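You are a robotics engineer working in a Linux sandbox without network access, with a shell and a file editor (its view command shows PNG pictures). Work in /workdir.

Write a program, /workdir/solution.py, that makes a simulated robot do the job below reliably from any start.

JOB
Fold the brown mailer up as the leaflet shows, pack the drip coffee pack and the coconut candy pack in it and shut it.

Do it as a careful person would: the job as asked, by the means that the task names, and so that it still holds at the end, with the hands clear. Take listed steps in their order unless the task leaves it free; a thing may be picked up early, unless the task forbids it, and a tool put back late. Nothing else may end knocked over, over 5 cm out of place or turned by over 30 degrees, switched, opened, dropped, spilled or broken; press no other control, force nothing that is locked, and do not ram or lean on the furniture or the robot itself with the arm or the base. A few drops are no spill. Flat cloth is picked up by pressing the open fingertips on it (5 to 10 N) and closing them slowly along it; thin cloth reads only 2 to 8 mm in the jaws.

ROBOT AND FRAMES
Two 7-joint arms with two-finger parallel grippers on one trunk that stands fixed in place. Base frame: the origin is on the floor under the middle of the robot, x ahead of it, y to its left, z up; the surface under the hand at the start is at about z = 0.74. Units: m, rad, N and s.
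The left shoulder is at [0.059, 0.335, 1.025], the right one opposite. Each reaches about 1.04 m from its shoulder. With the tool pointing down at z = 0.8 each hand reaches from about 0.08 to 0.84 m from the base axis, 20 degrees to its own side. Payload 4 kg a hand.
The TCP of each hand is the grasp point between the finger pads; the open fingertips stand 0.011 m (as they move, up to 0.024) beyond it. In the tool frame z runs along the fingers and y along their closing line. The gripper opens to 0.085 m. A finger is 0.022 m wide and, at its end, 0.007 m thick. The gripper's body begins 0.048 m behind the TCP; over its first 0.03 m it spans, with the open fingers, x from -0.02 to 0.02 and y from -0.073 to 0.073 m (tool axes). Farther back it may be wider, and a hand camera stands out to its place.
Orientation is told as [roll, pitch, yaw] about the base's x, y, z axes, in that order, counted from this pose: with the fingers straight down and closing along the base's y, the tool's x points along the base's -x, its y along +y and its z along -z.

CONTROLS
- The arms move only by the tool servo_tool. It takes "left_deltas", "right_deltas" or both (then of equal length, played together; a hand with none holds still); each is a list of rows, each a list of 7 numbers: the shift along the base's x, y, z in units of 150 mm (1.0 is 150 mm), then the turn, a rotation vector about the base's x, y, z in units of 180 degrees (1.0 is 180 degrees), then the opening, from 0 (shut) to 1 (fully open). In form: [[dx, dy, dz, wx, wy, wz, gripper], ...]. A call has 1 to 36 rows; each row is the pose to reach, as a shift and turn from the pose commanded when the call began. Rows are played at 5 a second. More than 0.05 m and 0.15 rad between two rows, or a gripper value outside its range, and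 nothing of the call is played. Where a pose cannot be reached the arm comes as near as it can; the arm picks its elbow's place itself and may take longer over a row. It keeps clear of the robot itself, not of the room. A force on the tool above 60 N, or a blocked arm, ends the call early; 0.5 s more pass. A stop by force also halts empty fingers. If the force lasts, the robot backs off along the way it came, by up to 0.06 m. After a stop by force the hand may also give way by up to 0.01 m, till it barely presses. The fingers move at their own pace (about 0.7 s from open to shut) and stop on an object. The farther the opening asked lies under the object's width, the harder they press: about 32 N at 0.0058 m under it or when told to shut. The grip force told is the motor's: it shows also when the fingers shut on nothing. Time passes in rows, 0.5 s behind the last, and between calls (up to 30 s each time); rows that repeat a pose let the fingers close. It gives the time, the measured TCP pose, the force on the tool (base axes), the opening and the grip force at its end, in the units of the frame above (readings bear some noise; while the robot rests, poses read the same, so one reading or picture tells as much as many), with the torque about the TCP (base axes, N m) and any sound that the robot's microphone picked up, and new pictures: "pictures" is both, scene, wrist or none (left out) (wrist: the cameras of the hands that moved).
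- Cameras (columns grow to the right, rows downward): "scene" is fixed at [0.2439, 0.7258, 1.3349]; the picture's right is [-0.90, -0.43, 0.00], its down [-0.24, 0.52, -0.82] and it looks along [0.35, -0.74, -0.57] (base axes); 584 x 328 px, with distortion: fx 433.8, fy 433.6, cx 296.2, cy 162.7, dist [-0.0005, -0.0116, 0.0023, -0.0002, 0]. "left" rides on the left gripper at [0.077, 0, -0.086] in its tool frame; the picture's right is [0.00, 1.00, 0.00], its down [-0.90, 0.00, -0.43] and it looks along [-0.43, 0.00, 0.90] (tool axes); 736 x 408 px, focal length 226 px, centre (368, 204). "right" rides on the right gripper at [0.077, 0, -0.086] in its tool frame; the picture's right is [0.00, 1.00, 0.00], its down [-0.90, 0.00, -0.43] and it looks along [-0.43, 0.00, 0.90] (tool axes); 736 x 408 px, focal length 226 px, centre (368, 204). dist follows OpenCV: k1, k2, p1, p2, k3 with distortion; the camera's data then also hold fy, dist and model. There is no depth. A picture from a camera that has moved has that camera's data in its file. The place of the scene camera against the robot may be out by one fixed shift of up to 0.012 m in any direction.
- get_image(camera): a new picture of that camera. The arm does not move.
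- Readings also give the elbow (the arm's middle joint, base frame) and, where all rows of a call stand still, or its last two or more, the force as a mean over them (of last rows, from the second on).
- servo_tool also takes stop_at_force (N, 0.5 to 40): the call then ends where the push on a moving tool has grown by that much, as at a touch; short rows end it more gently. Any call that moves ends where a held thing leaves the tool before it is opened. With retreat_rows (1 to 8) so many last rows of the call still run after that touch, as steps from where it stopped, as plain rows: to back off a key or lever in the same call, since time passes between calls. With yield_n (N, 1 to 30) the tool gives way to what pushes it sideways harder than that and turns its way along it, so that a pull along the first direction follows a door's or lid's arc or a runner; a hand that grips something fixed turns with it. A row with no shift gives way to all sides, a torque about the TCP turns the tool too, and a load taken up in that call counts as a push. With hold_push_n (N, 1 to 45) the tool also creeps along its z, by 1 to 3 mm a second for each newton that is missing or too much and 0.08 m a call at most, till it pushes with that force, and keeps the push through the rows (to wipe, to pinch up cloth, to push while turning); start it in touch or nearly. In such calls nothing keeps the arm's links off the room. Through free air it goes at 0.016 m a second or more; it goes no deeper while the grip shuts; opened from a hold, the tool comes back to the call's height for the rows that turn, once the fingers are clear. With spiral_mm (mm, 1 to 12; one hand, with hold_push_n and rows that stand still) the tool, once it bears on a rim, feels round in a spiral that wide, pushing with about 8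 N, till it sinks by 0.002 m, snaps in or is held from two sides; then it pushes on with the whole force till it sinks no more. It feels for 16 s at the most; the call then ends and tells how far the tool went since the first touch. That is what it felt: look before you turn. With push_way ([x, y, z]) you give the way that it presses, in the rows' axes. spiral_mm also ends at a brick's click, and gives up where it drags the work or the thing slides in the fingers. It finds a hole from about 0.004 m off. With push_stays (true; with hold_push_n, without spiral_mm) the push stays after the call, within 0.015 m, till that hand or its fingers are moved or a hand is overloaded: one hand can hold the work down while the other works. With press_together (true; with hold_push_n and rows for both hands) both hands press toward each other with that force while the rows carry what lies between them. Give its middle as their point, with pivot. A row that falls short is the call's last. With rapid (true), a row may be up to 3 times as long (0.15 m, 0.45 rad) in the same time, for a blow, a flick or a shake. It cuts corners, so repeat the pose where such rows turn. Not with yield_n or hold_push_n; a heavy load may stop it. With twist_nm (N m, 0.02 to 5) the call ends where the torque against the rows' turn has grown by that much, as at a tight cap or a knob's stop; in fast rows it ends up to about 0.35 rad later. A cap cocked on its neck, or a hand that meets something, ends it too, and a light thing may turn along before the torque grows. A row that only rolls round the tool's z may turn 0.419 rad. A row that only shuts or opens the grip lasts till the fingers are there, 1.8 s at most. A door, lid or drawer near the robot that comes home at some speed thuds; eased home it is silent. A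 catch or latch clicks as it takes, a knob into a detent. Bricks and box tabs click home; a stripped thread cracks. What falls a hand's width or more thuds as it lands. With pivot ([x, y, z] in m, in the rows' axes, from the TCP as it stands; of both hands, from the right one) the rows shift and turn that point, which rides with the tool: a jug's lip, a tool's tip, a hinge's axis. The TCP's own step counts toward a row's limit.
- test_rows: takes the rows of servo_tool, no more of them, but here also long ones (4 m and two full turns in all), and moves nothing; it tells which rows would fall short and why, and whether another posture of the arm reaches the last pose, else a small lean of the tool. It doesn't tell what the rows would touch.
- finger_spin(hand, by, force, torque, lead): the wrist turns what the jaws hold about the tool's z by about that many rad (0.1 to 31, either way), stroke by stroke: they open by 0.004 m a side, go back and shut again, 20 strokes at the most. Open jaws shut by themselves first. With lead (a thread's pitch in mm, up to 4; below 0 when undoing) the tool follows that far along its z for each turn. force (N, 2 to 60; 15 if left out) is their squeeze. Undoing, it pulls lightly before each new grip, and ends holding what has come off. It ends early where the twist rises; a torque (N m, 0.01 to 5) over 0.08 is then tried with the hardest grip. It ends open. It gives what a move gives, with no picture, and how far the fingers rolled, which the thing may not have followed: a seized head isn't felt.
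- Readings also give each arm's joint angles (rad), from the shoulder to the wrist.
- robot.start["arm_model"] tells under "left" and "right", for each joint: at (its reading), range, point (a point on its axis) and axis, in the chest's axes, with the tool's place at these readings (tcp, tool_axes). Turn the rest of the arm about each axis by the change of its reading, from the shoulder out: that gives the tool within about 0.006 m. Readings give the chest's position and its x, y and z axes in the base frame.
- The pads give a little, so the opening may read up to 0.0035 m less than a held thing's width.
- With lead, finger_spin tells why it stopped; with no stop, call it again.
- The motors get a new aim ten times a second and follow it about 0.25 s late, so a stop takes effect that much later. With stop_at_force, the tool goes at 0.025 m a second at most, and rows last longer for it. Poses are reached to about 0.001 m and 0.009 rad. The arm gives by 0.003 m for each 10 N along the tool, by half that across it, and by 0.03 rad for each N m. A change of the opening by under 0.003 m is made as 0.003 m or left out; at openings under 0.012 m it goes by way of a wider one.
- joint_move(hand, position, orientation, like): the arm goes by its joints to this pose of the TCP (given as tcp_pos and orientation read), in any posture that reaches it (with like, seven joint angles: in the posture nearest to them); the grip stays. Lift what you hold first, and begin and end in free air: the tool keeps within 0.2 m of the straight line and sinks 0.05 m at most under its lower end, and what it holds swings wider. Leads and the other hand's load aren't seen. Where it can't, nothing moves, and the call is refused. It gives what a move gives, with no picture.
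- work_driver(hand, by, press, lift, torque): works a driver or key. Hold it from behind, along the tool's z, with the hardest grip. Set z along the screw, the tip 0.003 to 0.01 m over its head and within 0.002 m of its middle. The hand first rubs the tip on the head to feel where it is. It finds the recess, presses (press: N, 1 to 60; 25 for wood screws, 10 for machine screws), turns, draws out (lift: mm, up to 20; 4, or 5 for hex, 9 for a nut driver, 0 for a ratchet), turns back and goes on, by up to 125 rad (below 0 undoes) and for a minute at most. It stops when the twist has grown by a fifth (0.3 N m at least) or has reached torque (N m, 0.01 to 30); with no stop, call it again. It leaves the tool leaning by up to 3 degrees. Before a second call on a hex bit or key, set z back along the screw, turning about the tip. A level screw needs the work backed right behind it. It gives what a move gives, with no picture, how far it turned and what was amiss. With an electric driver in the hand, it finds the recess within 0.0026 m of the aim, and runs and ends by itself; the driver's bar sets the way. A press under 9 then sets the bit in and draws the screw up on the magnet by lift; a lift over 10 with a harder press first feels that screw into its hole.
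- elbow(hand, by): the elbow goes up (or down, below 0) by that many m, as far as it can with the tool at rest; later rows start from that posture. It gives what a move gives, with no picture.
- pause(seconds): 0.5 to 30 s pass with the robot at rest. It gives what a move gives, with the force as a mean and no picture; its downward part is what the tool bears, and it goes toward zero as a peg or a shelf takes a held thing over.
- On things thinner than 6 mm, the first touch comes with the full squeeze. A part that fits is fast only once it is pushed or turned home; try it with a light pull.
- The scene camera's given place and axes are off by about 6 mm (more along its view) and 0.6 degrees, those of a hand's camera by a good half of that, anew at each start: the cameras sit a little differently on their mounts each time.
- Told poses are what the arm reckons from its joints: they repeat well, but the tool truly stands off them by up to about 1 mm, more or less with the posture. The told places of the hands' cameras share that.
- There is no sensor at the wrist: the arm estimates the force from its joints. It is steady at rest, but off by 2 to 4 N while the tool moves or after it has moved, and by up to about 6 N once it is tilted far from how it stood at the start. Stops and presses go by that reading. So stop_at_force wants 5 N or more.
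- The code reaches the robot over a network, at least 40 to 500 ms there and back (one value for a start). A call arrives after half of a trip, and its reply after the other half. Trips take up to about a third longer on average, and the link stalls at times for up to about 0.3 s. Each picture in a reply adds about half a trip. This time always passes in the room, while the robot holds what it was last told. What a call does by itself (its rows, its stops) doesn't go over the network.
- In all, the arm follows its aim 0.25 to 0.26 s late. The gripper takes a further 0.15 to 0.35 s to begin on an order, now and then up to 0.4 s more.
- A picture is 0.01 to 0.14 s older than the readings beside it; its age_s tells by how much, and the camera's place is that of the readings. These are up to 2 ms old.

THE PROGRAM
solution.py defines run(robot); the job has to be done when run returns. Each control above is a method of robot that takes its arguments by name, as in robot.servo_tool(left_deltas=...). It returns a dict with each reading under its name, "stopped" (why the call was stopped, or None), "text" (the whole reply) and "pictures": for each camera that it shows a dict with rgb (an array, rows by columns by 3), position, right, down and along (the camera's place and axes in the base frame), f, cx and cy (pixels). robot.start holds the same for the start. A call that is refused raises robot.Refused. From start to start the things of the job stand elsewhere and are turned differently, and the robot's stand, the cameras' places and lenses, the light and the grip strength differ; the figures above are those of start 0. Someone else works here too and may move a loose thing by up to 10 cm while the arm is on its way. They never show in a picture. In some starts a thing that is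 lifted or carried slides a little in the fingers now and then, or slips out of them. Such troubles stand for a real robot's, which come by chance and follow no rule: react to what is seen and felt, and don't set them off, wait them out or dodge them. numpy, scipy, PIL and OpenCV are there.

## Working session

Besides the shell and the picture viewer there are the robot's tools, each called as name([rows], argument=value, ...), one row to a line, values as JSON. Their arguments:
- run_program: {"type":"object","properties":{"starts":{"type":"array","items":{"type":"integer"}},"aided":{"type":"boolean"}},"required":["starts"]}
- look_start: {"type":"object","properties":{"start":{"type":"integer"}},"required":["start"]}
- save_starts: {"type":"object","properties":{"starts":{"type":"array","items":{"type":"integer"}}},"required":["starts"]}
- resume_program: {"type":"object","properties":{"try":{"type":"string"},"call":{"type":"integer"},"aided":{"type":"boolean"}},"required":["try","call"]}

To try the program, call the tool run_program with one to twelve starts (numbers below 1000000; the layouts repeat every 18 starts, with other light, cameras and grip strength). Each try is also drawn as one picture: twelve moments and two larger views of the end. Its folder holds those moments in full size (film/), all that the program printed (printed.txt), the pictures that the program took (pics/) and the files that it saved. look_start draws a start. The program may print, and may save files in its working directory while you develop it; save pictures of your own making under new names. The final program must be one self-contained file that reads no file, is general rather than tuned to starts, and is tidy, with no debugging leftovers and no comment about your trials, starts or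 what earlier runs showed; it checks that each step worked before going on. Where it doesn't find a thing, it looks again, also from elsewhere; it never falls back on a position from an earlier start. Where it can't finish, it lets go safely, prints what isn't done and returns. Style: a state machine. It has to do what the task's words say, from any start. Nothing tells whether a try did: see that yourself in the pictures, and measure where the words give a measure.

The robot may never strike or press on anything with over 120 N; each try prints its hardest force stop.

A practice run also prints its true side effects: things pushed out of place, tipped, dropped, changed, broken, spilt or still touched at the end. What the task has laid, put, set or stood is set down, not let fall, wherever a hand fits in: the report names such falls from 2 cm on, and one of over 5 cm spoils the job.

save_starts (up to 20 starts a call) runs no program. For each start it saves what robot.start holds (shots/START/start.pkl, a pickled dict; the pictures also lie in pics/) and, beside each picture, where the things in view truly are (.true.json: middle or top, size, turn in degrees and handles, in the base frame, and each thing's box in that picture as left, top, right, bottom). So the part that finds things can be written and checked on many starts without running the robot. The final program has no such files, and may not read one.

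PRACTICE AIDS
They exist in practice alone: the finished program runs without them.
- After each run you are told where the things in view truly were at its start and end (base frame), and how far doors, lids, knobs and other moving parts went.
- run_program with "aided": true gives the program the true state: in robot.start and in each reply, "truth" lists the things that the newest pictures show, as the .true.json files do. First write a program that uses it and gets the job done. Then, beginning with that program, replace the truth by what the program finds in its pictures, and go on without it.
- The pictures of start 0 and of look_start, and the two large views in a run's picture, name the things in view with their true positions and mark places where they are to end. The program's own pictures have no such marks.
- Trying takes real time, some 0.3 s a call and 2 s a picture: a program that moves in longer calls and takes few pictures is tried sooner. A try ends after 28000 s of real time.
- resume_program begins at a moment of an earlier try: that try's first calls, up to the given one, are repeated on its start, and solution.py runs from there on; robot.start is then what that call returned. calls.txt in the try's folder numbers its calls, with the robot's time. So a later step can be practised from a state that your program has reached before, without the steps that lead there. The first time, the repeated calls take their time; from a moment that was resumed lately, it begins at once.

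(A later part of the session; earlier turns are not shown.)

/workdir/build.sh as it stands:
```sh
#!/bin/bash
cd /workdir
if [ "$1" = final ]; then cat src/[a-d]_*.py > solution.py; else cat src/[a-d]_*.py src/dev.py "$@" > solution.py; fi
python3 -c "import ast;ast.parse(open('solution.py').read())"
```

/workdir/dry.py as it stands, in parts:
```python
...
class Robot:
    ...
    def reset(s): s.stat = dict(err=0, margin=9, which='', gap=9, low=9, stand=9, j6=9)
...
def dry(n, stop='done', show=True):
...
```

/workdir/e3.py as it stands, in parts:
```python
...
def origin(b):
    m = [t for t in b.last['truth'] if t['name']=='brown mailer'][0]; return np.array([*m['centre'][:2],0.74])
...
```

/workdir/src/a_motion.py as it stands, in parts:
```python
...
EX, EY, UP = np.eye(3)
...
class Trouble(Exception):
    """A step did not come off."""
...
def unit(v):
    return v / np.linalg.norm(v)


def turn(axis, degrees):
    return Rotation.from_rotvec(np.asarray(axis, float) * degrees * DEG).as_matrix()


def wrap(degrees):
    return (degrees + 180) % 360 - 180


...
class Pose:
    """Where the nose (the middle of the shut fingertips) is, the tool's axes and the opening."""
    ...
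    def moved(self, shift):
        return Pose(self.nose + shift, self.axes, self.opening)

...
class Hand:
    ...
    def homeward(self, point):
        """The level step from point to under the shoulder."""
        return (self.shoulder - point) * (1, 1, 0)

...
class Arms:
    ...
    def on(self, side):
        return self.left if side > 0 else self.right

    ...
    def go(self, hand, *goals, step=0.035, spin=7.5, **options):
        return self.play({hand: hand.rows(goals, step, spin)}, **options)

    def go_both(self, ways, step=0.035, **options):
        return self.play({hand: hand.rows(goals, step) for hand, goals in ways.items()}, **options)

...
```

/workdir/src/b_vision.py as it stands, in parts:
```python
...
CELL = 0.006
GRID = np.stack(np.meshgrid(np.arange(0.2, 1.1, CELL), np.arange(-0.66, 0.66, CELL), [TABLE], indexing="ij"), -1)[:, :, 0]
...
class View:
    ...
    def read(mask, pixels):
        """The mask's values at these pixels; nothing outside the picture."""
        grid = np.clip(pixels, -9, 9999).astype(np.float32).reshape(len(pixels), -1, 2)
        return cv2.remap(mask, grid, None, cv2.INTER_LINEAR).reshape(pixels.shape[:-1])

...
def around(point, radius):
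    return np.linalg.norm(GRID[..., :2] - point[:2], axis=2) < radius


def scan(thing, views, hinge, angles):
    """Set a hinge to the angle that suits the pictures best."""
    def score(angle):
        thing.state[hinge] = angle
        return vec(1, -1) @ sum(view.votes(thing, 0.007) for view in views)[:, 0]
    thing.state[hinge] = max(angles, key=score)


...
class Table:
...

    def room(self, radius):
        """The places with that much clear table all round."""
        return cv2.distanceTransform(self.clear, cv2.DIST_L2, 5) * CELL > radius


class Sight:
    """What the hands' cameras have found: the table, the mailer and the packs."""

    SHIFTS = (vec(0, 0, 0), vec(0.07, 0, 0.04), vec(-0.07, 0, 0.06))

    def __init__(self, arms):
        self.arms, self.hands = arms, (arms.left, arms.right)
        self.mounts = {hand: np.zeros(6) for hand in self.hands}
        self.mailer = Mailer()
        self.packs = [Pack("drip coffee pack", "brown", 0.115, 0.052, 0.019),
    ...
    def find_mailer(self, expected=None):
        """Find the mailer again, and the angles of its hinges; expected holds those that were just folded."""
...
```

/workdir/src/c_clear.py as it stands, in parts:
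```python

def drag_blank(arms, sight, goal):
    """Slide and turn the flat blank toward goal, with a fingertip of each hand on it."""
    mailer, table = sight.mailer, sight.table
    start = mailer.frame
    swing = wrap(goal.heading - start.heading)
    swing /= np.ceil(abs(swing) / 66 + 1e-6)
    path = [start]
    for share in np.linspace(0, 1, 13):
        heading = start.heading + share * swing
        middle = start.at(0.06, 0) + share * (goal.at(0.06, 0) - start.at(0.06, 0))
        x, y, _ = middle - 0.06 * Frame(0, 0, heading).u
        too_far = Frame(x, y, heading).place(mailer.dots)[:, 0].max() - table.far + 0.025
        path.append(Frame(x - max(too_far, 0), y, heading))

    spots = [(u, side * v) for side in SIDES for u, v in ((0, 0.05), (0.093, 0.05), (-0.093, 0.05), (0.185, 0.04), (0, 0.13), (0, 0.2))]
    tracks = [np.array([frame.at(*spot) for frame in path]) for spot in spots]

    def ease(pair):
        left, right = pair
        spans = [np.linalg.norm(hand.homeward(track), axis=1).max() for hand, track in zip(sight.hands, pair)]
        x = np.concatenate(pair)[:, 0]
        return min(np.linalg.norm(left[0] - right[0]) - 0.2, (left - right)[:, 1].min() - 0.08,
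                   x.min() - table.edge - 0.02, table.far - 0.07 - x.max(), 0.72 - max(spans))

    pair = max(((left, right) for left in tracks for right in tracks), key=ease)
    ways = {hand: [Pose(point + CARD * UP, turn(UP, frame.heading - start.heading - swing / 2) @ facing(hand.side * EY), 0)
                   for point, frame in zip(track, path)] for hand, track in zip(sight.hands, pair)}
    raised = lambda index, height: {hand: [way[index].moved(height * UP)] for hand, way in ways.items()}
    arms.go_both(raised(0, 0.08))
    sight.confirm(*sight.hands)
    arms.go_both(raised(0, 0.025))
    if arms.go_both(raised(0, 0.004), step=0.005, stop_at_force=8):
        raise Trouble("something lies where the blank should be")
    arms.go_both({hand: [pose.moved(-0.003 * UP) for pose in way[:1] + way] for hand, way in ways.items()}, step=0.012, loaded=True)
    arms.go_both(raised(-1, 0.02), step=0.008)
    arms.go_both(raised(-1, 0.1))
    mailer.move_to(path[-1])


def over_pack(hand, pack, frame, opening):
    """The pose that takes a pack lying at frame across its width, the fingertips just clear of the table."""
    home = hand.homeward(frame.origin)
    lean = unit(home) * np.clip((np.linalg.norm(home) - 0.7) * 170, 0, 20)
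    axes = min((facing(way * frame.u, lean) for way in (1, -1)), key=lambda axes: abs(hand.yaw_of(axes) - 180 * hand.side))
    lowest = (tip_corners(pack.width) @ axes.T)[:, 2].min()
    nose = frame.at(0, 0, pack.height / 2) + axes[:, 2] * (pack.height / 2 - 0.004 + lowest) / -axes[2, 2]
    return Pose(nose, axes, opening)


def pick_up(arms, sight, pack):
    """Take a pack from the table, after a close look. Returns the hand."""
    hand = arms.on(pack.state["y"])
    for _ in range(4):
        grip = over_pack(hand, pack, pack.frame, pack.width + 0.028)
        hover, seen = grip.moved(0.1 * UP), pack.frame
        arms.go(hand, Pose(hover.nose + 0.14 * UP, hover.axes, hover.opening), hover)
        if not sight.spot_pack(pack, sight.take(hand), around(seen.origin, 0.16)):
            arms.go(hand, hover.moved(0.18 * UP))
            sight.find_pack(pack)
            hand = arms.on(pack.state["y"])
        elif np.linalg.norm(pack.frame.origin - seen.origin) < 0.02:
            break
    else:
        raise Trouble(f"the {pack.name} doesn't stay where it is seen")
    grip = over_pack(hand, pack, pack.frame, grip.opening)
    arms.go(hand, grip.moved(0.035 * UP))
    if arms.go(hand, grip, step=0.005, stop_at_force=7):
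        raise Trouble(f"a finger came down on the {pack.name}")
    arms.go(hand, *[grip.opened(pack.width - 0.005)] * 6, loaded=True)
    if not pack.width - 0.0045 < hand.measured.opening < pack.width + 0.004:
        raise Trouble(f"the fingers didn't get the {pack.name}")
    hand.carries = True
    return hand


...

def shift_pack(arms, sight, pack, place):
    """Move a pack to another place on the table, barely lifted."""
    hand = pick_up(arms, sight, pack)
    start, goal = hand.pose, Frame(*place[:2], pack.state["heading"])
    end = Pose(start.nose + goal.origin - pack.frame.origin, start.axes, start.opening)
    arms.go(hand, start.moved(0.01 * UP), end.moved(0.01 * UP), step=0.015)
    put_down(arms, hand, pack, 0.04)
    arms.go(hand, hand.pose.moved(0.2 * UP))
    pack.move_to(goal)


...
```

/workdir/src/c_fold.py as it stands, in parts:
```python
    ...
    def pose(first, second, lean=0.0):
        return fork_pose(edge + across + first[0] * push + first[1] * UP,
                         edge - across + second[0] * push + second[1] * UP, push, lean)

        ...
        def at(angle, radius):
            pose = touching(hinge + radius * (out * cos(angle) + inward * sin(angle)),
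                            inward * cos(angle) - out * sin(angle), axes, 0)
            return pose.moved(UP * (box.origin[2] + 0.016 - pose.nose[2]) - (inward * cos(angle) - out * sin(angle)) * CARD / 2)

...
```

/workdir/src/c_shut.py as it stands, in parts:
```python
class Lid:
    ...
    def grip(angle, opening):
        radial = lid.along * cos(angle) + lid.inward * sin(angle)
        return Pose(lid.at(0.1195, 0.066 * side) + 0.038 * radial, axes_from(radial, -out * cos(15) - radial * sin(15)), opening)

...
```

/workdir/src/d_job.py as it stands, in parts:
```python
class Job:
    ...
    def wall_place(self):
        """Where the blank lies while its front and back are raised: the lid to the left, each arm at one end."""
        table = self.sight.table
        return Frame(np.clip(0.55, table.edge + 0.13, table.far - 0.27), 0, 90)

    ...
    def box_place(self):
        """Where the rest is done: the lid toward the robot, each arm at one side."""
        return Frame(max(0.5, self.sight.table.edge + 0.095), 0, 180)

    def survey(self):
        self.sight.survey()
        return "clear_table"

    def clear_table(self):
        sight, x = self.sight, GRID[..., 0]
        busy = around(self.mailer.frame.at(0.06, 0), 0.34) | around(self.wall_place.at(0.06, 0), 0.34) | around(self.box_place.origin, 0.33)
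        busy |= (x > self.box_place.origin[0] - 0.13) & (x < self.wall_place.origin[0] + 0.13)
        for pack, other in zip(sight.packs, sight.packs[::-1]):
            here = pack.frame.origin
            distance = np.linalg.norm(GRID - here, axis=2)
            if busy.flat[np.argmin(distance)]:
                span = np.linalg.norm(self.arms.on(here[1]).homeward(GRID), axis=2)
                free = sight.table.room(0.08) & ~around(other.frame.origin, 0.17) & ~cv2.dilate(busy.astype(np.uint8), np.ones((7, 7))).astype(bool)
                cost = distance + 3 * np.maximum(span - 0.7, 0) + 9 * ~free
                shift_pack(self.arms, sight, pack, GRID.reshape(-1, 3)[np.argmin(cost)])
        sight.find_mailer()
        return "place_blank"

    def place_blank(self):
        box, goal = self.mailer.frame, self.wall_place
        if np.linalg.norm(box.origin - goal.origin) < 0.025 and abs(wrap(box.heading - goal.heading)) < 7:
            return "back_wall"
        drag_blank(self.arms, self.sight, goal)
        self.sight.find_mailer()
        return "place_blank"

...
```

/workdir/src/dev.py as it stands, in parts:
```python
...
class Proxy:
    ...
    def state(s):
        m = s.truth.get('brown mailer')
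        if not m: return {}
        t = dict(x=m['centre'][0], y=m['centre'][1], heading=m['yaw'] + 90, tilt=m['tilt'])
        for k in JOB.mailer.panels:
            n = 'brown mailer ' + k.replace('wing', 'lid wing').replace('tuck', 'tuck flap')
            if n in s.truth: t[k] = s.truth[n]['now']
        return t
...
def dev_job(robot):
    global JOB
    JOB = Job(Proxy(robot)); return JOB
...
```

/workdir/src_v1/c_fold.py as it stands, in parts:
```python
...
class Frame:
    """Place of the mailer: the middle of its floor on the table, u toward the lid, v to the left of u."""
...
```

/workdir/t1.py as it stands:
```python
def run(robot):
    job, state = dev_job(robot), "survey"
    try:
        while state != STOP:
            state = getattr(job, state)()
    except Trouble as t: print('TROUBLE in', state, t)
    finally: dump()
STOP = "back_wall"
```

```bash
cd /workdir && python3 - <<'E'
import pickle,numpy as np
for i in (0,3,5,9,12):
    s=pickle.load(open(f'shots/{i}/start.pkl','rb')); print(s['chest position'], s['arm_model']['left']['point'][1], s['arm_model']['right']['point'][1])
import dry
old=dry.Robot.servo_tool
def new(s,**k):
    r=old(s,**k); t=s.stat
    if t['gap']<.08 or t['margin']<.15: print(round(s.t),np.round(r['left_tcp_pos'],2),np.round(r['right_tcp_pos'],2),round(t['gap'],3),round(t['margin'],2),t['which'],np.round(s.q['left'],1),np.round(s.q['right'],1))
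    s.reset(); return r
dry.Robot.servo_tool=new
dry.dry(15,'back_wall',False); print(); dry.dry(12,'back_wall',False)
E
```

```text
[0.0, 0.0, 1.0249] [0.0592, 0.3353, 0.0] [0.0599, -0.3354, 0.0]
[-0.0, -0.0001, 1.0248] [0.0579, 0.3349, 0.0] [0.0601, -0.3354, 0.0]
[-0.0, 0.0001, 1.0249] [0.057, 0.3345, 0.0] [0.0598, -0.3354, 0.0]
[-0.0001, 0.0, 1.0247] [0.0563, 0.3339, 0.0] [0.0592, -0.3353, 0.0]
[0.0003, -0.0, 1.0247] [0.0587, 0.3352, 0.0] [0.0553, -0.3327, 0.0]
17 [0.73 0.43 0.86] [ 0.56 -0.2   1.05] 0.39 0.07 (l4) [-0.2  1.1 -0.2  0.7  0.2  1.4 -1.2] [ 0.   0.5  0.1  1.3 -0.5  1.4 -1.5]
25 [0.77 0.5  0.77] [ 0.56 -0.2   1.05] 0.556 0.15 (l4) [-0.2  1.4 -0.2  0.2  0.2  1.5 -1. ] [ 0.   0.5  0.1  1.3 -0.5  1.4 -1.5]
27 [0.77 0.5  0.76] [ 0.56 -0.2   1.05] 0.571 0.15 (l4) [-0.2  1.4 -0.2  0.2  0.2  1.5 -1. ] [ 0.   0.5  0.1  1.3 -0.5  1.4 -1.5]
29 [0.77 0.5  0.8 ] [ 0.56 -0.2   1.05] 0.568 0.01 (l4) [-0.2  1.4 -0.2  0.   0.2  1.7 -1. ] [ 0.   0.5  0.1  1.3 -0.5  1.4 -1.5]
31 [0.77 0.5  1.  ] [ 0.56 -0.2   1.05] 0.56 0.0 (l4) [-0.2  1.2  2.1  0.  -2.1  1.9 -1. ] [ 0.   0.5  0.1  1.3 -0.5  1.4 -1.5]
37 [0.77 0.5  1.  ] [ 0.71 -0.18  0.87] 0.506 0.0 (l4) [-0.2  1.2  2.1  0.  -2.1  1.9 -1. ] [ 0.1  1.  -0.3  0.8  0.2  1.4  0.8]
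38 [0.77 0.5  1.  ] [ 0.71 -0.18  0.8 ] 0.524 0.0 (l4) [-0.2  1.2  2.1  0.  -2.1  1.9 -1. ] [ 0.1  1.1 -0.3  0.8  0.3  1.2  0.8]
41 [0.77 0.5  1.  ] [ 0.71 -0.18  0.77] 0.53 0.0 (l4) [-0.2  1.2  2.1  0.  -2.1  1.9 -1. ] [ 0.1  1.1 -0.3  0.9  0.3  1.2  0.8]
43 [0.77 0.5  1.  ] [ 0.71 -0.18  0.77] 0.536 0.0 (l4) [-0.2  1.2  2.1  0.  -2.1  1.9 -1. ] [ 0.1  1.1 -0.3  0.9  0.3  1.2  0.8]
45 [0.77 0.5  1.  ] [ 0.75 -0.25  0.78] 0.534 0.0 (l4) [-0.2  1.2  2.1  0.  -2.1  1.9 -1. ] [ 0.   1.2 -0.3  0.6  0.3  1.3  0.9]
47 [0.77 0.5  1.  ] [ 0.75 -0.25  0.77] 0.571 0.0 (l4) [-0.2  1.2  2.1  0.  -2.1  1.9 -1. ] [ 0.   1.2 -0.3  0.6  0.3  1.3  0.9]
49 [0.77 0.5  1.  ] [ 0.75 -0.25  0.81] 0.571 0.0 (l4) [-0.2  1.2  2.1  0.  -2.1  1.9 -1. ] [ 0.   1.2 -0.3  0.6  0.3  1.4  0.9]
51 [0.77 0.5  1.  ] [ 0.75 -0.25  1.01] 0.567 0.0 (l4) [-0.2  1.2  2.1  0.  -2.1  1.9 -1. ] [ 0.1  1.2  0.1  0.  -0.1  1.9  1. ]
56 [0.58 0.41 1.05] [0.58 0.01 1.05] 0.304 0.0 (l4) [ 0.1  0.9  1.3  1.1 -1.1  2.  -0.8] [ 0.7  0.7  0.7  1.1 -0.8  1.5 -1.7]
59 [0.68 0.23 0.85] [0.47 0.01 0.85] 0.017 0.08 (l6) [ 0.6  1.2  1.3  1.1 -1.1  1.6 -0.8] [ 1.1  0.8  0.8  1.5 -0.7  1.1 -2.2]
60 [0.68 0.23 0.79] [0.47 0.01 0.79] 0.004 0.53 (l6) [ 0.6  1.3  1.3  1.1 -1.2  1.5 -0.7] [ 1.1  0.9  0.8  1.5 -0.7  1.  -2.1]
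62 [0.68 0.23 0.77] [0.47 0.01 0.77] 0.0 0.57 (l6) [ 0.6  1.3  1.3  1.1 -1.2  1.4 -0.7] [ 1.1  1.   0.8  1.5 -0.8  1.  -2.1]
68 [0.62 0.17 0.76] [ 0.64 -0.13  0.76] -0.001 0.6 (l6) [ 0.8  1.3  1.4  1.4 -1.3  1.4 -1.5] [ 0.6  1.   0.6  1.2 -0.6  1.1 -1.1]
75 [0.62 0.17 0.85] [ 0.47 -0.08  0.85] 0.049 0.25 (l6) [ 0.8  1.1  1.3  1.3 -1.1  1.5 -0.7] [ 1.   0.7  0.8  1.7 -0.6  1.  -2. ]
77 [0.62 0.17 0.79] [ 0.47 -0.08  0.79] 0.032 0.62 (l6) [ 0.8  1.2  1.3  1.4 -1.2  1.4 -0.7] [ 1.   0.8  0.7  1.7 -0.7  0.8 -2. ]
78 [0.62 0.17 0.77] [ 0.47 -0.08  0.77] 0.027 0.66 (l6) [ 0.8  1.2  1.3  1.4 -1.2  1.4 -0.7] [ 1.   0.8  0.7  1.7 -0.7  0.8 -1.9]
82 [0.51 0.18 0.76] [ 0.6  -0.09  0.76] 0.025 0.7 (l6) [ 1.   1.2  1.4  1.8 -1.3  1.3 -1.3] [ 0.6  1.   0.5  1.3 -0.5  1.  -1.2]
84 [0.51 0.18 0.79] [ 0.6  -0.09  0.79] 0.063 0.7 (l6) [ 1.   1.2  1.4  1.8 -1.2  1.3 -1.3] [ 0.7  1.   0.5  1.3 -0.5  1.  -1.3]
85 [0.51 0.18 0.87] [ 0.6  -0.09  0.87] 0.071 0.59 (l6) [ 1.1  1.1  1.5  1.7 -1.1  1.4 -1.4] [ 0.7  0.9  0.5  1.2 -0.4  1.2 -1.3]

20 [0.79 0.21 0.87] [ 0.56 -0.2   1.05] 0.355 0.0 (l4) [ 0.3  1.2  0.5  0.5 -0.5  1.4  0.4] [-0.4  0.6 -0.6  1.3 -0.1  1.3 -1.7]
40 [0.76 0.36 1.01] [ 0.81 -0.42  0.87] 0.495 0.0 (r4) [ 0.1  1.   0.5  0.5 -0.5  1.6  0.6] [-0.2  1.2 -0.4  0.4  0.4  1.3  0.2]
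47 [0.76 0.36 1.01] [ 0.84 -0.5   0.78] 0.571 0.0 (r4) [ 0.1  1.   0.5  0.5 -0.5  1.6  0.6] [-0.2  1.5 -0.3  0.   0.3  1.4  0.4]
49 [0.76 0.36 1.01] [ 0.84 -0.5   0.77] 0.571 0.0 (r4) [ 0.1  1.   0.5  0.5 -0.5  1.6  0.6] [-0.2  1.5  1.   0.  -1.   1.4  0.4]
52 [0.76 0.36 1.01] [ 0.84 -0.5   0.81] 0.571 0.0 (r4) [ 0.1  1.   0.5  0.5 -0.5  1.6  0.6] [-0.2  1.4  2.1  0.  -2.2  1.5  0.4]
54 [0.76 0.36 1.01] [ 0.84 -0.5   1.01] 0.571 0.0 (r4) [ 0.1  1.   0.5  0.5 -0.5  1.6  0.6] [-0.2  1.2  2.4  0.  -2.4  1.7  0.4]
58 [0.62 0.02 1.05] [ 0.62 -0.38  1.05] 0.336 0.0 (r4) [ 0.6  0.8  0.7  0.9 -0.9  1.6 -1.6] [ 0.1  0.9  1.3  0.9 -1.2  2.  -0.9]
60 [0.64 0.01 0.85] [ 0.71 -0.23  0.85] 0.09 0.08 (r6) [ 0.8  1.1  0.9  0.8 -0.8  1.4 -2.2] [ 0.5  1.2  1.3  0.9 -1.2  1.6 -0.8]
62 [0.64 0.01 0.79] [ 0.71 -0.23  0.79] 0.074 0.49 (r6) [ 0.8  1.2  0.9  0.9 -0.8  1.3 -2.2] [ 0.5  1.3  1.3  0.9 -1.2  1.5 -0.8]
63 [0.64 0.01 0.77] [ 0.71 -0.23  0.77] 0.069 0.54 (r6) [ 0.8  1.2  0.8  0.9 -0.8  1.3 -2.2] [ 0.5  1.3  1.3  0.9 -1.2  1.5 -0.8]
70 [0.72 0.18 0.76] [ 0.57 -0.02  0.76] 0.068 0.57 (r6) [ 0.4  1.2  0.7  0.8 -0.7  1.3 -1. ] [ 1.1  1.3  1.4  1.3 -1.3  1.5 -1.9]
71 [0.72 0.18 0.79] [ 0.57 -0.02  0.79] 0.077 0.56 (r6) [ 0.4  1.2  0.7  0.8 -0.7  1.3 -1. ] [ 1.1  1.3  1.4  1.3 -1.3  1.5 -1.9]
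72 [0.72 0.18 0.87] [ 0.57 -0.02  0.87] 0.078 0.44 (r6) [ 0.4  1.1  0.7  0.7 -0.6  1.5 -1.1] [ 1.1  1.2  1.4  1.2 -1.2  1.6 -1.9]
80 [0.47 0.17 0.77] [ 0.64 -0.07  0.77] 0.076 0.59 (r6) [ 0.9  0.8  0.8  1.9 -0.8  0.8 -1.7] [ 0.9  1.3  1.2  1.1 -1.2  1.4 -1. ]
86 [0.59 0.18 0.76] [ 0.5  -0.09  0.76] 0.074 0.62 (r6) [ 0.6  0.9  0.6  1.5 -0.6  0.9 -0.9] [ 1.2  1.2  1.4  1.7 -1.3  1.3 -1.6]
```

```bash
cd /workdir && python3 - <<'E'
s=open('src/c_clear.py').read()
old=s[s.index("def drag_blank"):s.index("    spots = [")]
new='''def drag_path(mailer, table, start, goal):
    """The blank's way in one drag toward goal: it turns no farther than the wrists can follow, and keeps off the leaflet."""
    swing = wrap(goal.heading - start.heading)
    swing /= np.ceil(abs(swing) / 66 + 1e-6)
    path = [start]
    for share in np.linspace(0, 1, 13):
        heading = start.heading + share * swing
        middle = start.at(0.06, 0) + share * (goal.at(0.06, 0) - start.at(0.06, 0))
        x, y, _ = middle - 0.06 * Frame(0, 0, heading).u
        too_far = Frame(x, y, heading).place(mailer.dots)[:, 0].max() - table.far + 0.025
        path.append(Frame(x - max(too_far, 0), y, heading))
    return path


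def drag_blank(arms, sight, goal):
    """Slide and turn the flat blank toward goal, with a fingertip of each hand on it."""
    mailer, table = sight.mailer, sight.table
    path = drag_path(mailer, table, mailer.frame, goal)
'''
s=s.replace(old,new)
s=s.replace("turn(UP, frame.heading - start.heading - swing / 2)","turn(UP, frame.heading - (path[0].heading + path[-1].heading) / 2)")
s=s.replace("0.72 - max(spans)","0.69 - max(spans)")
s=s.replace("(np.linalg.norm(home) - 0.7) * 170","(np.linalg.norm(home) - 0.685) * 170")
s=s.replace('''def pick_up(''','''def high_over(hand, pose):
    """A pose well above this one and drawn in toward the shoulder."""
    return pose.moved(0.15 * UP + 0.08 * unit(hand.homeward(pose.nose)))


def pick_up(''')
s=s.replace("hover, seen = grip.moved(0.1 * UP), pack.frame","hover, seen = grip.moved(-0.1 * grip.axes[:, 2]), pack.frame")
s=s.replace("arms.go(hand, Pose(hover.nose + 0.14 * UP, hover.axes, hover.opening), hover)","arms.go(hand, high_over(hand, hover), hover)")
s=s.replace("arms.go(hand, hover.moved(0.18 * UP))","arms.go(hand, high_over(hand, hover))")
s=s.replace("    arms.go(hand, hand.pose.moved(0.2 * UP))\n","    arms.go(hand, high_over(hand, hand.pose))\n")
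s=s.replace('''def shift_pack(''','''def place_for(pack, hand, table, busy):
    """The nearest place where the pack is out of the way, or None if it is so already."""
    reach = np.arange(-12, 13) * CELL
    offsets = np.stack(np.meshgrid(reach, reach, [0], indexing="ij"), -1)[:, :, 0]
    footprint = (np.abs(offsets @ pack.frame.u) < pack.length / 2) & (np.abs(offsets @ pack.frame.v) < pack.width / 2)
    gap = lambda free: cv2.erode(cv2.distanceTransform(free.astype(np.uint8), cv2.DIST_L2, 5), footprint.astype(np.uint8)) * CELL
    distance, clearance = np.linalg.norm(GRID - pack.frame.origin, axis=2), gap(~busy)
    here = np.argmin(distance)
    if clearance.flat[here] > 0.012:
        return None
    span = np.linalg.norm(hand.homeward(GRID), axis=2)
    fits = (clearance > 0.028) & (gap(table.clear) > 0.04) & (span < max(span.flat[here], 0.705))
    if not fits.any():
        raise Trouble(f"there is no room for the {pack.name}")
    return GRID[fits][np.argmin(distance[fits])]


def shift_pack(''')
open('src/c_clear.py','w').write(s)

s=open('src/d_job.py').read()
old=s[s.index("    def clear_table"):s.index("    def place_blank")]
new='''    def clear_table(self):
        sight, x = self.sight, GRID[..., 0]
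        path = [self.mailer.frame]
        for _ in range(3):
            path += drag_path(self.mailer, sight.table, path[-1], self.wall_place)
        busy = footprint(self.mailer, path) | around(self.box_place.origin, 0.25)
        busy |= (x > self.box_place.origin[0] - 0.07) & (x < self.wall_place.origin[0] + 0.07)
        for pack, other in zip(sight.packs, sight.packs[::-1]):
            place = place_for(pack, self.arms.on(pack.state["y"]), sight.table, busy | around(other.frame.origin, 0.08))
            if place is not None:
                shift_pack(self.arms, sight, pack, place)
        sight.find_mailer()
        return "place_blank"

'''
s=s.replace(old,new)
open('src/d_job.py','w').write(s)

s=open('src/b_vision.py').read()
s=s.replace('''def scan(''','''def footprint(thing, frames):
    """The cells of GRID that the thing covers in any of these places."""
    cells = np.zeros(GRID.shape[:2], np.uint8)
    for frame in frames:
        dots = np.round((frame.place(thing.dots) - GRID[0, 0])[:, 1::-1] / CELL).astype(np.int32)
        for face in thing.faces.values():
            cv2.fillPoly(cells, [dots[face]], 1)
    return cells > 0


def scan(''')
s=s[:s.index("    def room(")]+s[s.index("\nclass Sight"):]
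open('src/b_vision.py','w').write(s)
s=open('src/c_clear.py').read()
s=s.replace("    footprint = (np.abs","    shape = (np.abs").replace("footprint.astype","shape.astype")
open('src/c_clear.py','w').write(s)
E
python3 dry.py all back_wall
```

```text
0 surve e0 m0.37(l7) g270 | clear e0 m0.54(l6) g340 | place e0 m0.56(l6) g157 | place e0 m0.48(l6) g170 [(0.69, 0.35), (0.68, -0.28)]
1 surve e0 m0.51(l6) g299 | clear e0 m0.58(l6) g306 | place e0 m0.65(l6) g155 | place e0 m0.57(l6) g182 [(0.7, 0.34), (0.7, -0.26)]
2 surve e0 m0.53(l6) g293 | clear e0 m0.41(l6) g360 | place e0 m0.51(l6) g131 | place e0 m0.52(l6) g76 [(0.7, 0.4), (0.69, -0.31)]
3 surve e0 m0.50(l7) g275 | clear e0 m0.56(r6) g360 | place e0 m0.61(l6) g156 | place e0 m0.53(l6) g179 [(0.74, 0.35), (0.71, -0.25)]
4 surve e0 m0.43(l6) g299 | clear e0 m0.60(r6) g360 | place e0 m0.63(l7) g155 | place e0 m0.63(l6) g182 [(0.76, 0.34), (0.69, -0.23)]
5 surve e0 m0.50(l6) g281 | clear e0 m0.54(l6) g360 | place e0 m0.47(l4) g36 | place e0 m0.57(l6) g180 [(0.83, 0.37), (0.72, -0.33)]
6 surve e0 m0.50(l7) g283 | clear e0 m0.59(r6) g353 | place e0 m0.54(l6) g159 [(0.69, 0.35), (0.72, -0.23)]
7 surve e0 m0.46(r6) g280 | clear e0 m0.61(r4) g305 | place e0 m0.49(r4) g141 | place e0 m0.29(r7) g155 [(0.71, 0.34), (0.69, -0.35)]
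8 surve e0 m0.48(r6) g299 | clear e0 m0.53(l6) g360 | place e0 m0.26(r7) g121 [(0.68, 0.45), (0.8, -0.24)]
9 surve e0 m0.41(l6) g299 | clear e0 m0.48(l6) g315 | place e0 m0.53(l7) g156 | place e0 m0.64(r7) g180 [(0.76, 0.32), (0.7, -0.26)]
10 surve e0 m0.51(l7) g256 | clear e0 m0.52(l6) g360 | place e0 m0.58(l6) g157 | place e0 m0.51(l6) g175 [(0.72, 0.35), (0.67, -0.28)]
11 surve e0 m0.50(r6) g299 | clear e0 m0.46(l6) g360 | place e0 m0.52(l6) g162 [(0.72, 0.29), (0.69, -0.37)]
12 surve e0 m0.37(r6) g299 | clear e0 m0.43(r6) g349 | place e0 m0.33(r7) g130 | place e0 m0.38(r7) g169 [(0.79, 0.25), (0.81, -0.45)]
13 surve e0 m0.50(r6) g299 | clear e0 m0.65(l6) g360 | place e0 m0.58(l4) g182 [(0.69, 0.35), (0.68, -0.27)]
14 surve e0 m0.49(l6) g297 | clear e0 m0.60(l6) g360 [(0.73, 0.42), (0.7, -0.26)]
15 surve e0 m0.44(l6) g299 | clear e0 m0.45(l6) g293 | place e0 m0.55(r7) g107 | place e0 m0.60(l6) g181 [(0.73, 0.43), (0.74, -0.21)]
16 surve e0 m0.42(l6) g299 | clear e0 m0.61(r6) g360 | place e0 m0.57(l7) g134 | place e0 m0.66(l6) g182 [(0.73, 0.36), (0.71, -0.25)]
17 surve e0 m0.51(r6) g243 | clear e0 m0.46(l4) g360 | place e0 m0.35(r4) g217 | place e0 m0.41(r7) g143 [(0.7, 0.35), (0.82, -0.34)]
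```

```bash
cd /workdir && ./build.sh t1.py
```

```text
(no output)
```

run_program(starts=[0,5,12], aided=true)

```text
start 0: the program ran to its end; ended at 95 s after 53 calls; force stops 0; side effects: none; picture: runs/036_start0/film.png
truly, at the start (base frame, m): brown mailer middle [0.491, 0.015, 0.741], turned -90.0 degrees; drip coffee pack middle [0.686, 0.346, 0.749], turned -47.0 degrees; brown mailer inside top [0.495, 0.015, 0.743], turned -90.0 degrees; coconut candy pack middle [0.645, -0.21, 0.749], turned 109.0 degrees; brown mailer left inner wall middle [0.49, 0.214, 0.741], turned to 0.0 degrees (shut 90.0, open 0.0); brown mailer left wall top middle [0.49, 0.18, 0.741], turned to 0.0 degrees (shut 90.0, open 0.0); brown mailer left outer wall middle [0.491, 0.145, 0.741], turned to 0.0 degrees (shut 90.0, open 0.0); brown mailer left front ear middle [0.399, 0.137, 0.741], turned to -0.0 degrees (shut 90.0, open 0.0); brown mailer left back ear middle [0.582, 0.137, 0.741], turned to 0.0 degrees (shut 90.0, open 0.0); brown mailer right front ear middle [0.399, -0.108, 0.741], turned to -0.0 degrees (shut 90.0, open 0.0); brown mailer right wall top middle [0.491, -0.15, 0.741], turned to 0.0 degrees (shut 90.0, open 0.0); brown mailer right outer wall middle [0.491, -0.115, 0.741], turned to 0.0 degrees (shut 90.0, open 0.0); brown mailer right inner wall middle [0.491, -0.184, 0.741], turned to 0.0 degrees (shut 90.0, open 0.0); brown mailer right back ear middle [0.583, -0.107, 0.741], turned to 0.0 degrees (shut 90.0, open 0.0); brown mailer front wall middle [0.398, 0.015, 0.741], turned to 0.0 degrees (shut 90.0, open 0.0); brown mailer left lid wing middle [0.676, 0.126, 0.741], turned to 0.0 degrees (shut 90.0, open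 0.0)
truly, at the end (base frame, m): brown mailer middle [0.54, -0.001, 0.742], turned -7.0 degrees; drip coffee pack middle [0.686, 0.346, 0.749], turned -47.0 degrees; brown mailer inside top [0.541, 0.003, 0.743], turned -7.0 degrees; coconut candy pack middle [0.679, -0.271, 0.749], turned 109.0 degrees; brown mailer tuck flap middle [0.571, 0.269, 0.742], turned to 0.0 degrees (shut 90.0, open 0.0); brown mailer front wall middle [0.53, -0.093, 0.742], turned to -0.0 degrees (shut 90.0, open 0.0); brown mailer right front ear middle [0.651, -0.106, 0.742], turned to 0.0 degrees (shut 90.0, open 0.0); brown mailer lid middle [0.561, 0.182, 0.741], turned to 0.0 degrees (shut 90.0, open 0.0); brown mailer left lid wing middle [0.452, 0.196, 0.742], turned to 0.1 degrees (shut 90.0, open 0.0); brown mailer left front ear middle [0.408, -0.078, 0.742], turned to 0.0 degrees (shut 90.0, open 0.0); brown mailer right outer wall middle [0.669, -0.016, 0.742], turned to 0.0 degrees (shut 90.0, open 0.0); brown mailer right lid wing middle [0.671, 0.171, 0.742], turned to 0.1 degrees (shut 90.0, open 0.0); brown mailer right wall top middle [0.704, -0.02, 0.742], turned to -0.0 degrees (shut 90.0, open 0.0); brown mailer left outer wall middle [0.411, 0.014, 0.742], turned to 0.0 degrees (shut 90.0, open 0.0); brown mailer back wall middle [0.551, 0.092, 0.742], turned to -0.0 degrees (shut 90.0, open 0.0); brown mailer right inner wall middle [0.738, -0.024, 0.742], turned to 0.0 degrees (shut 90.0, open 0.0)
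truly, parts that move: brown mailer left inner wall turns from 90 (shut) to 0 (open) degrees: 0 at the start, 0 to 0 on the way, -0 at the end; brown mailer left wall top turns from 90 (shut) to 0 (open) degrees: 0 at the start, 0 to 0 on the way, -0 at the end; brown mailer left outer wall turns from 90 (shut) to 0 (open) degrees: 0 at the start, 0 to 0 on the way, 0 at the end; brown mailer left front ear turns from 90 (shut) to 0 (open) degrees: -0 at the start, -0 to -0 on the way, 0 at the end; brown mailer left back ear turns from 90 (shut) to 0 (open) degrees: 0 at the start, 0 to 0 on the way, 0 at the end; brown mailer right front ear turns from 90 (shut) to 0 (open) degrees: -0 at the start, -0 to -0 on the way, 0 at the end; brown mailer right wall top turns from 90 (shut) to 0 (open) degrees: 0 at the start, 0 to 0 on the way, -0 at the end; brown mailer right outer wall turns from 90 (shut) to 0 (open) degrees: 0 at the start, 0 to 0 on the way, 0 at the end
   drip (0.687,0.345,133) err [ 1. -1.] -0 [229   6] 
   coco (0.645,-0.209,109) err [-0.  1.] -0 [524  25] 
[survey] #8 t=10 (0.491,0.015,0) err -0.0,-0.0,0.2 [622   1]
  edge 0.320 far 0.848 mounts [array([ 0.2, -0.3,  0.7, -1.4,  0.9,  0.5]), array([-0.2, -1.8, -0.2, -0.8,  0.1, -0.5])]
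   coco (0.647,-0.215,109) err [ 2. -5.] -0 [168   5] 
[look] #20 t=38 (0.491,0.015,0) err 0.0,-0.2,0.2 [624   0]
[look] #31 t=56 (0.499,0.018,25) err 0.5,0.3,0.4 [604   2]
[look] #42 t=76 (0.523,0.001,70) err -0.1,0.2,-0.3 [608   1]
[look] #53 t=94 (0.540,-0.001,83) err -0.1,0.4,0.5 [614   1]

start 5: the program ran to its end; ended at 110 s after 75 calls; force stops 0; side effects: none; picture: runs/036_start5/film.png
truly, at the start (base frame, m): brown mailer middle [0.684, 0.091, 0.741], turned 100.0 degrees; drip coffee pack middle [0.831, 0.37, 0.749], turned -80.0 degrees; brown mailer inside top [0.68, 0.091, 0.743], turned 100.0 degrees; coconut candy pack middle [0.674, -0.327, 0.749], turned -98.0 degrees; brown mailer right lid wing middle [0.482, 0.167, 0.741], turned to 0.0 degrees (shut 90.0, open 0.0); brown mailer right back ear middle [0.572, 0.195, 0.741], turned to 0.0 degrees (shut 90.0, open 0.0); brown mailer right inner wall middle [0.648, 0.287, 0.741], turned to 0.0 degrees (shut 90.0, open 0.0); brown mailer right wall top middle [0.655, 0.254, 0.741], turned to 0.0 degrees (shut 90.0, open 0.0); brown mailer right outer wall middle [0.661, 0.219, 0.741], turned to 0.0 degrees (shut 90.0, open 0.0); brown mailer lid middle [0.502, 0.059, 0.741], turned to -0.0 degrees (shut 90.0, open 0.0); brown mailer back wall middle [0.592, 0.075, 0.741], turned to -0.0 degrees (shut 90.0, open 0.0); brown mailer tuck flap middle [0.416, 0.043, 0.741], turned to -0.0 degrees (shut 90.0, open 0.0); brown mailer left lid wing middle [0.521, -0.05, 0.741], turned to 0.0 degrees (shut 90.0, open 0.0); brown mailer right front ear middle [0.752, 0.228, 0.741], turned to -0.0 degrees (shut 90.0, open 0.0); brown mailer left back ear middle [0.616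, -0.045, 0.741], turned to 0.0 degrees (shut 90.0, open 0.0); brown mailer front wall middle [0.775, 0.108, 0.741], turned to 0.0 degrees (shut 90.0, open 0.0)
truly, at the end (base frame, m): brown mailer middle [0.609, 0.002, 0.742], turned 5.0 degrees; drip coffee pack middle [0.831, 0.37, 0.749], turned -80.0 degrees; brown mailer inside top [0.609, 0.006, 0.743], turned 5.0 degrees; coconut candy pack middle [0.722, -0.331, 0.749], turned -98.0 degrees; brown mailer tuck flap middle [0.584, 0.273, 0.742], turned to 0.0 degrees (shut 90.0, open 0.0); brown mailer front wall middle [0.618, -0.09, 0.742], turned to 0.0 degrees (shut 90.0, open 0.0); brown mailer left front ear middle [0.496, -0.101, 0.742], turned to 0.0 degrees (shut 90.0, open 0.0); brown mailer lid middle [0.592, 0.186, 0.741], turned to 0.0 degrees (shut 90.0, open 0.0); brown mailer right lid wing middle [0.702, 0.197, 0.742], turned to 0.0 degrees (shut 90.0, open 0.0); brown mailer right front ear middle [0.739, -0.078, 0.742], turned to 0.0 degrees (shut 90.0, open 0.0); brown mailer left outer wall middle [0.48, -0.01, 0.742], turned to 0.0 degrees (shut 90.0, open 0.0); brown mailer left lid wing middle [0.482, 0.176, 0.742], turned to 0.1 degrees (shut 90.0, open 0.0); brown mailer left wall top middle [0.445, -0.013, 0.742], turned to 0.1 degrees (shut 90.0, open 0.0); brown mailer right outer wall middle [0.738, 0.014, 0.742], turned to 0.0 degrees (shut 90.0, open 0.0); brown mailer back wall middle [0.6, 0.095, 0.742], turned to -0.0 degrees (shut 90.0, open 0.0); brown mailer left inner wall middle [0.411, -0.017, 0.742], turned to 0.1 degrees (shut 90.0, open 0.0)
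truly, parts that move: brown mailer right lid wing turns from 90 (shut) to 0 (open) degrees: 0 at the start, 0 to 0 on the way, 0 at the end; brown mailer right back ear turns from 90 (shut) to 0 (open) degrees: 0 at the start, 0 to 0.1 on the way, 0.1 at the end; brown mailer right inner wall turns from 90 (shut) to 0 (open) degrees: 0 at the start, 0 to 0 on the way, 0 at the end; brown mailer right wall top turns from 90 (shut) to 0 (open) degrees: 0 at the start, 0 to 0 on the way, 0 at the end; brown mailer right outer wall turns from 90 (shut) to 0 (open) degrees: 0 at the start, 0 to 0 on the way, 0 at the end; brown mailer lid turns from 90 (shut) to 0 (open) degrees: -0 at the start, -0 to -0 on the way, 0 at the end; brown mailer back wall turns from 90 (shut) to 0 (open) degrees: -0 at the start, -0 to -0 on the way, -0 at the end; brown mailer tuck flap turns from 90 (shut) to 0 (open) degrees: -0 at the start, -0 to -0 on the way, 0 at the end
   drip (0.830,0.369,99) err [-1. -1.] -1 [239   9] 
   coco (0.674,-0.327,81) err [-0. -0.] -1 [252  25] 
[survey] #8 t=9 (0.683,0.091,190) err -1.1,-0.0,0.3 [538   2]
  edge 0.464 far 0.986 mounts [array([ 1.4,  0.6,  1.2,  0.5, -0.1, -0.7]), array([-0.9, -1. , -0.6,  1.5, -0.4,  0.3])]
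   coco (0.673,-0.326,82) err [-1.  1.] -0 [170   3] 
[look] #20 t=39 (0.683,0.091,190) err -1.0,-0.4,0.2 [620   3]
[look] #31 t=57 (0.664,0.050,173) err -1.4,-0.4,-0.4 [595   2]
[look] #42 t=70 (0.661,0.031,153) err -0.8,-1.2,0.2 [577   6]
[look] #53 t=84 (0.642,0.011,122) err -1.3,-0.2,0.2 [555   7]
[look] #64 t=97 (0.625,-0.003,103) err -1.6,-0.7,0.1 [573   4]
[look] #75 t=110 (0.608,0.001,95) err -1.2,-0.6,0.3 [582   2]

start 12: the program ran to its end; ended at 172 s after 85 calls; force stops 0; side effects: none; picture: runs/036_start12/film.png
truly, at the start (base frame, m): brown mailer middle [0.697, -0.18, 0.741], turned 106.0 degrees; drip coffee pack middle [0.795, 0.213, 0.749], turned 154.0 degrees; brown mailer inside top [0.693, -0.181, 0.743], turned 106.0 degrees; coconut candy pack middle [0.817, -0.419, 0.749], turned -170.0 degrees
truly, at the end (base frame, m): brown mailer middle [0.559, -0.003, 0.742], turned 4.0 degrees; drip coffee pack middle [0.793, 0.253, 0.749], turned 154.0 degrees; brown mailer inside top [0.559, 0.001, 0.743], turned 4.0 degrees; coconut candy pack middle [0.81, -0.45, 0.749], turned -170.0 degrees; brown mailer tuck flap middle [0.542, 0.269, 0.742], turned to 0.0 degrees (shut 90.0, open 0.0); brown mailer front wall middle [0.565, -0.095, 0.742], turned to -0.0 degrees (shut 90.0, open 0.0); brown mailer lid middle [0.548, 0.181, 0.741], turned to 0.0 degrees (shut 90.0, open 0.0); brown mailer left front ear middle [0.443, -0.102, 0.742], turned to 0.0 degrees (shut 90.0, open 0.0); brown mailer right front ear middle [0.687, -0.087, 0.742], turned to 0.0 degrees (shut 90.0, open 0.0); brown mailer right lid wing middle [0.658, 0.189, 0.742], turned to 0.0 degrees (shut 90.0, open 0.0); brown mailer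 left outer wall middle [0.43, -0.011, 0.742], turned to -0.0 degrees (shut 90.0, open 0.0); brown mailer left lid wing middle [0.437, 0.175, 0.742], turned to 0.1 degrees (shut 90.0, open 0.0); brown mailer right outer wall middle [0.689, 0.005, 0.742], turned to 0.0 degrees (shut 90.0, open 0.0); brown mailer left wall top middle [0.395, -0.013, 0.742], turned to 0.2 degrees (shut 90.0, open 0.0); brown mailer back wall middle [0.553, 0.09, 0.742], turned to -0.0 degrees (shut 90.0, open 0.0); brown mailer right wall top middle [0.724, 0.008, 0.742], turned to 0.1 degrees (shut 90.0, open 0.0)
truly, parts that move: brown mailer left lid wing turns from 90 (shut) to 0 (open) degrees: 0 at the start, 0 to 0.1 on the way, 0.1 at the end; brown mailer tuck flap turns from 90 (shut) to 0 (open) degrees: -0 at the start, -0 to -0 on the way, 0 at the end; brown mailer left back ear turns from 90 (shut) to 0 (open) degrees: 0 at the start, 0 to 0 on the way, 0 at the end; brown mailer lid turns from 90 (shut) to 0 (open) degrees: -0 at the start, -0 to -0 on the way, 0 at the end; brown mailer back wall turns from 90 (shut) to 0 (open) degrees: -0 at the start, -0 to -0 on the way, -0 at the end; brown mailer left inner wall turns from 90 (shut) to 0 (open) degrees: 0 at the start, 0 to 0 on the way, 0 at the end; brown mailer left wall top turns from 90 (shut) to 0 (open) degrees: 0 at the start, 0 to 0.2 on the way, 0.2 at the end; brown mailer left outer wall turns from 90 (shut) to 0 (open) degrees: 0 at the start, 0 to 0 on the way, -0 at the end
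   drip (0.795,0.213,155) err [0. 0.] 1 [478  12] 
   coco (0.815,-0.415,10) err [-2.  4.] -0 [235  44] 
[survey] #9 t=17 (0.697,-0.180,196) err -0.3,0.1,-0.2 [406   7]
  edge 0.416 far 0.962 mounts [array([-0.9,  0.5,  2.3,  0.7,  0.8,  0.8]), array([-0.8,  0. ,  1.1, -0.8, -2.1, -0.7])]
   drip (0.796,0.212,155) err [ 1. -1.] 1 [185   3] 
   coco (0.819,-0.418,10) err [2. 1.] 0 [137  13] 
[look] #30 t=71 (0.696,-0.179,196) err -0.6,0.6,-0.2 [602   1]
[look] #41 t=92 (0.624,-0.041,170) err -0.3,0.1,0.2 [527  11]
[look] #52 t=114 (0.604,-0.007,145) err 0.6,0.2,0.2 [551   8]
[look] #63 t=134 (0.579,-0.004,112) err -0.6,0.6,0.3 [555   4]
[look] #74 t=151 (0.568,-0.002,98) err -0.5,0.6,0.1 [569   4]
[look] #85 t=171 (0.559,-0.002,94) err 0.1,0.8,-0.3 [575   4]
```

```bash
cd /workdir
python3 - <<'E'
s=open('src/c_clear.py').read()
old="    arms.go_both({hand: [pose.moved(-0.003 * UP) for pose in way[:1] + way] for hand, way in ways.items()}, step=0.012, loaded=True)\n"
new="""    arms.go_both(raised(0, -DEEP), step=0.003, loaded=True); print(arms.left.force, arms.right.force, [(h.measured.nose - h.pose.nose).round(4) for h in sight.hands], [(t[0] - path[0].origin) @ np.array([path[0].u, path[0].v]).T for t in pair])
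    arms.go_both({hand: [pose.moved(-DEEP * UP) for pose in way] for hand, way in ways.items()}, step=0.012, loaded=True); print(arms.left.force, arms.right.force, [(h.measured.nose - h.pose.nose).round(4) for h in sight.hands], path[-1].heading)
"""
s=s.replace(old,new); open('src/c_clear.py','w').write(s)
E
cat > t2.py <<'E'
def run(robot):
    global DEEP
    job = dev_job(robot); job.survey()
    for DEEP, goal in ((0.003, 45), (0.006, 90), (0.006, 45)):
        drag_blank(job.arms, job.sight, Frame(.55, 0, goal)); job.sight.find_mailer()
E
./build.sh t2.py
```

```text
(no output)
```

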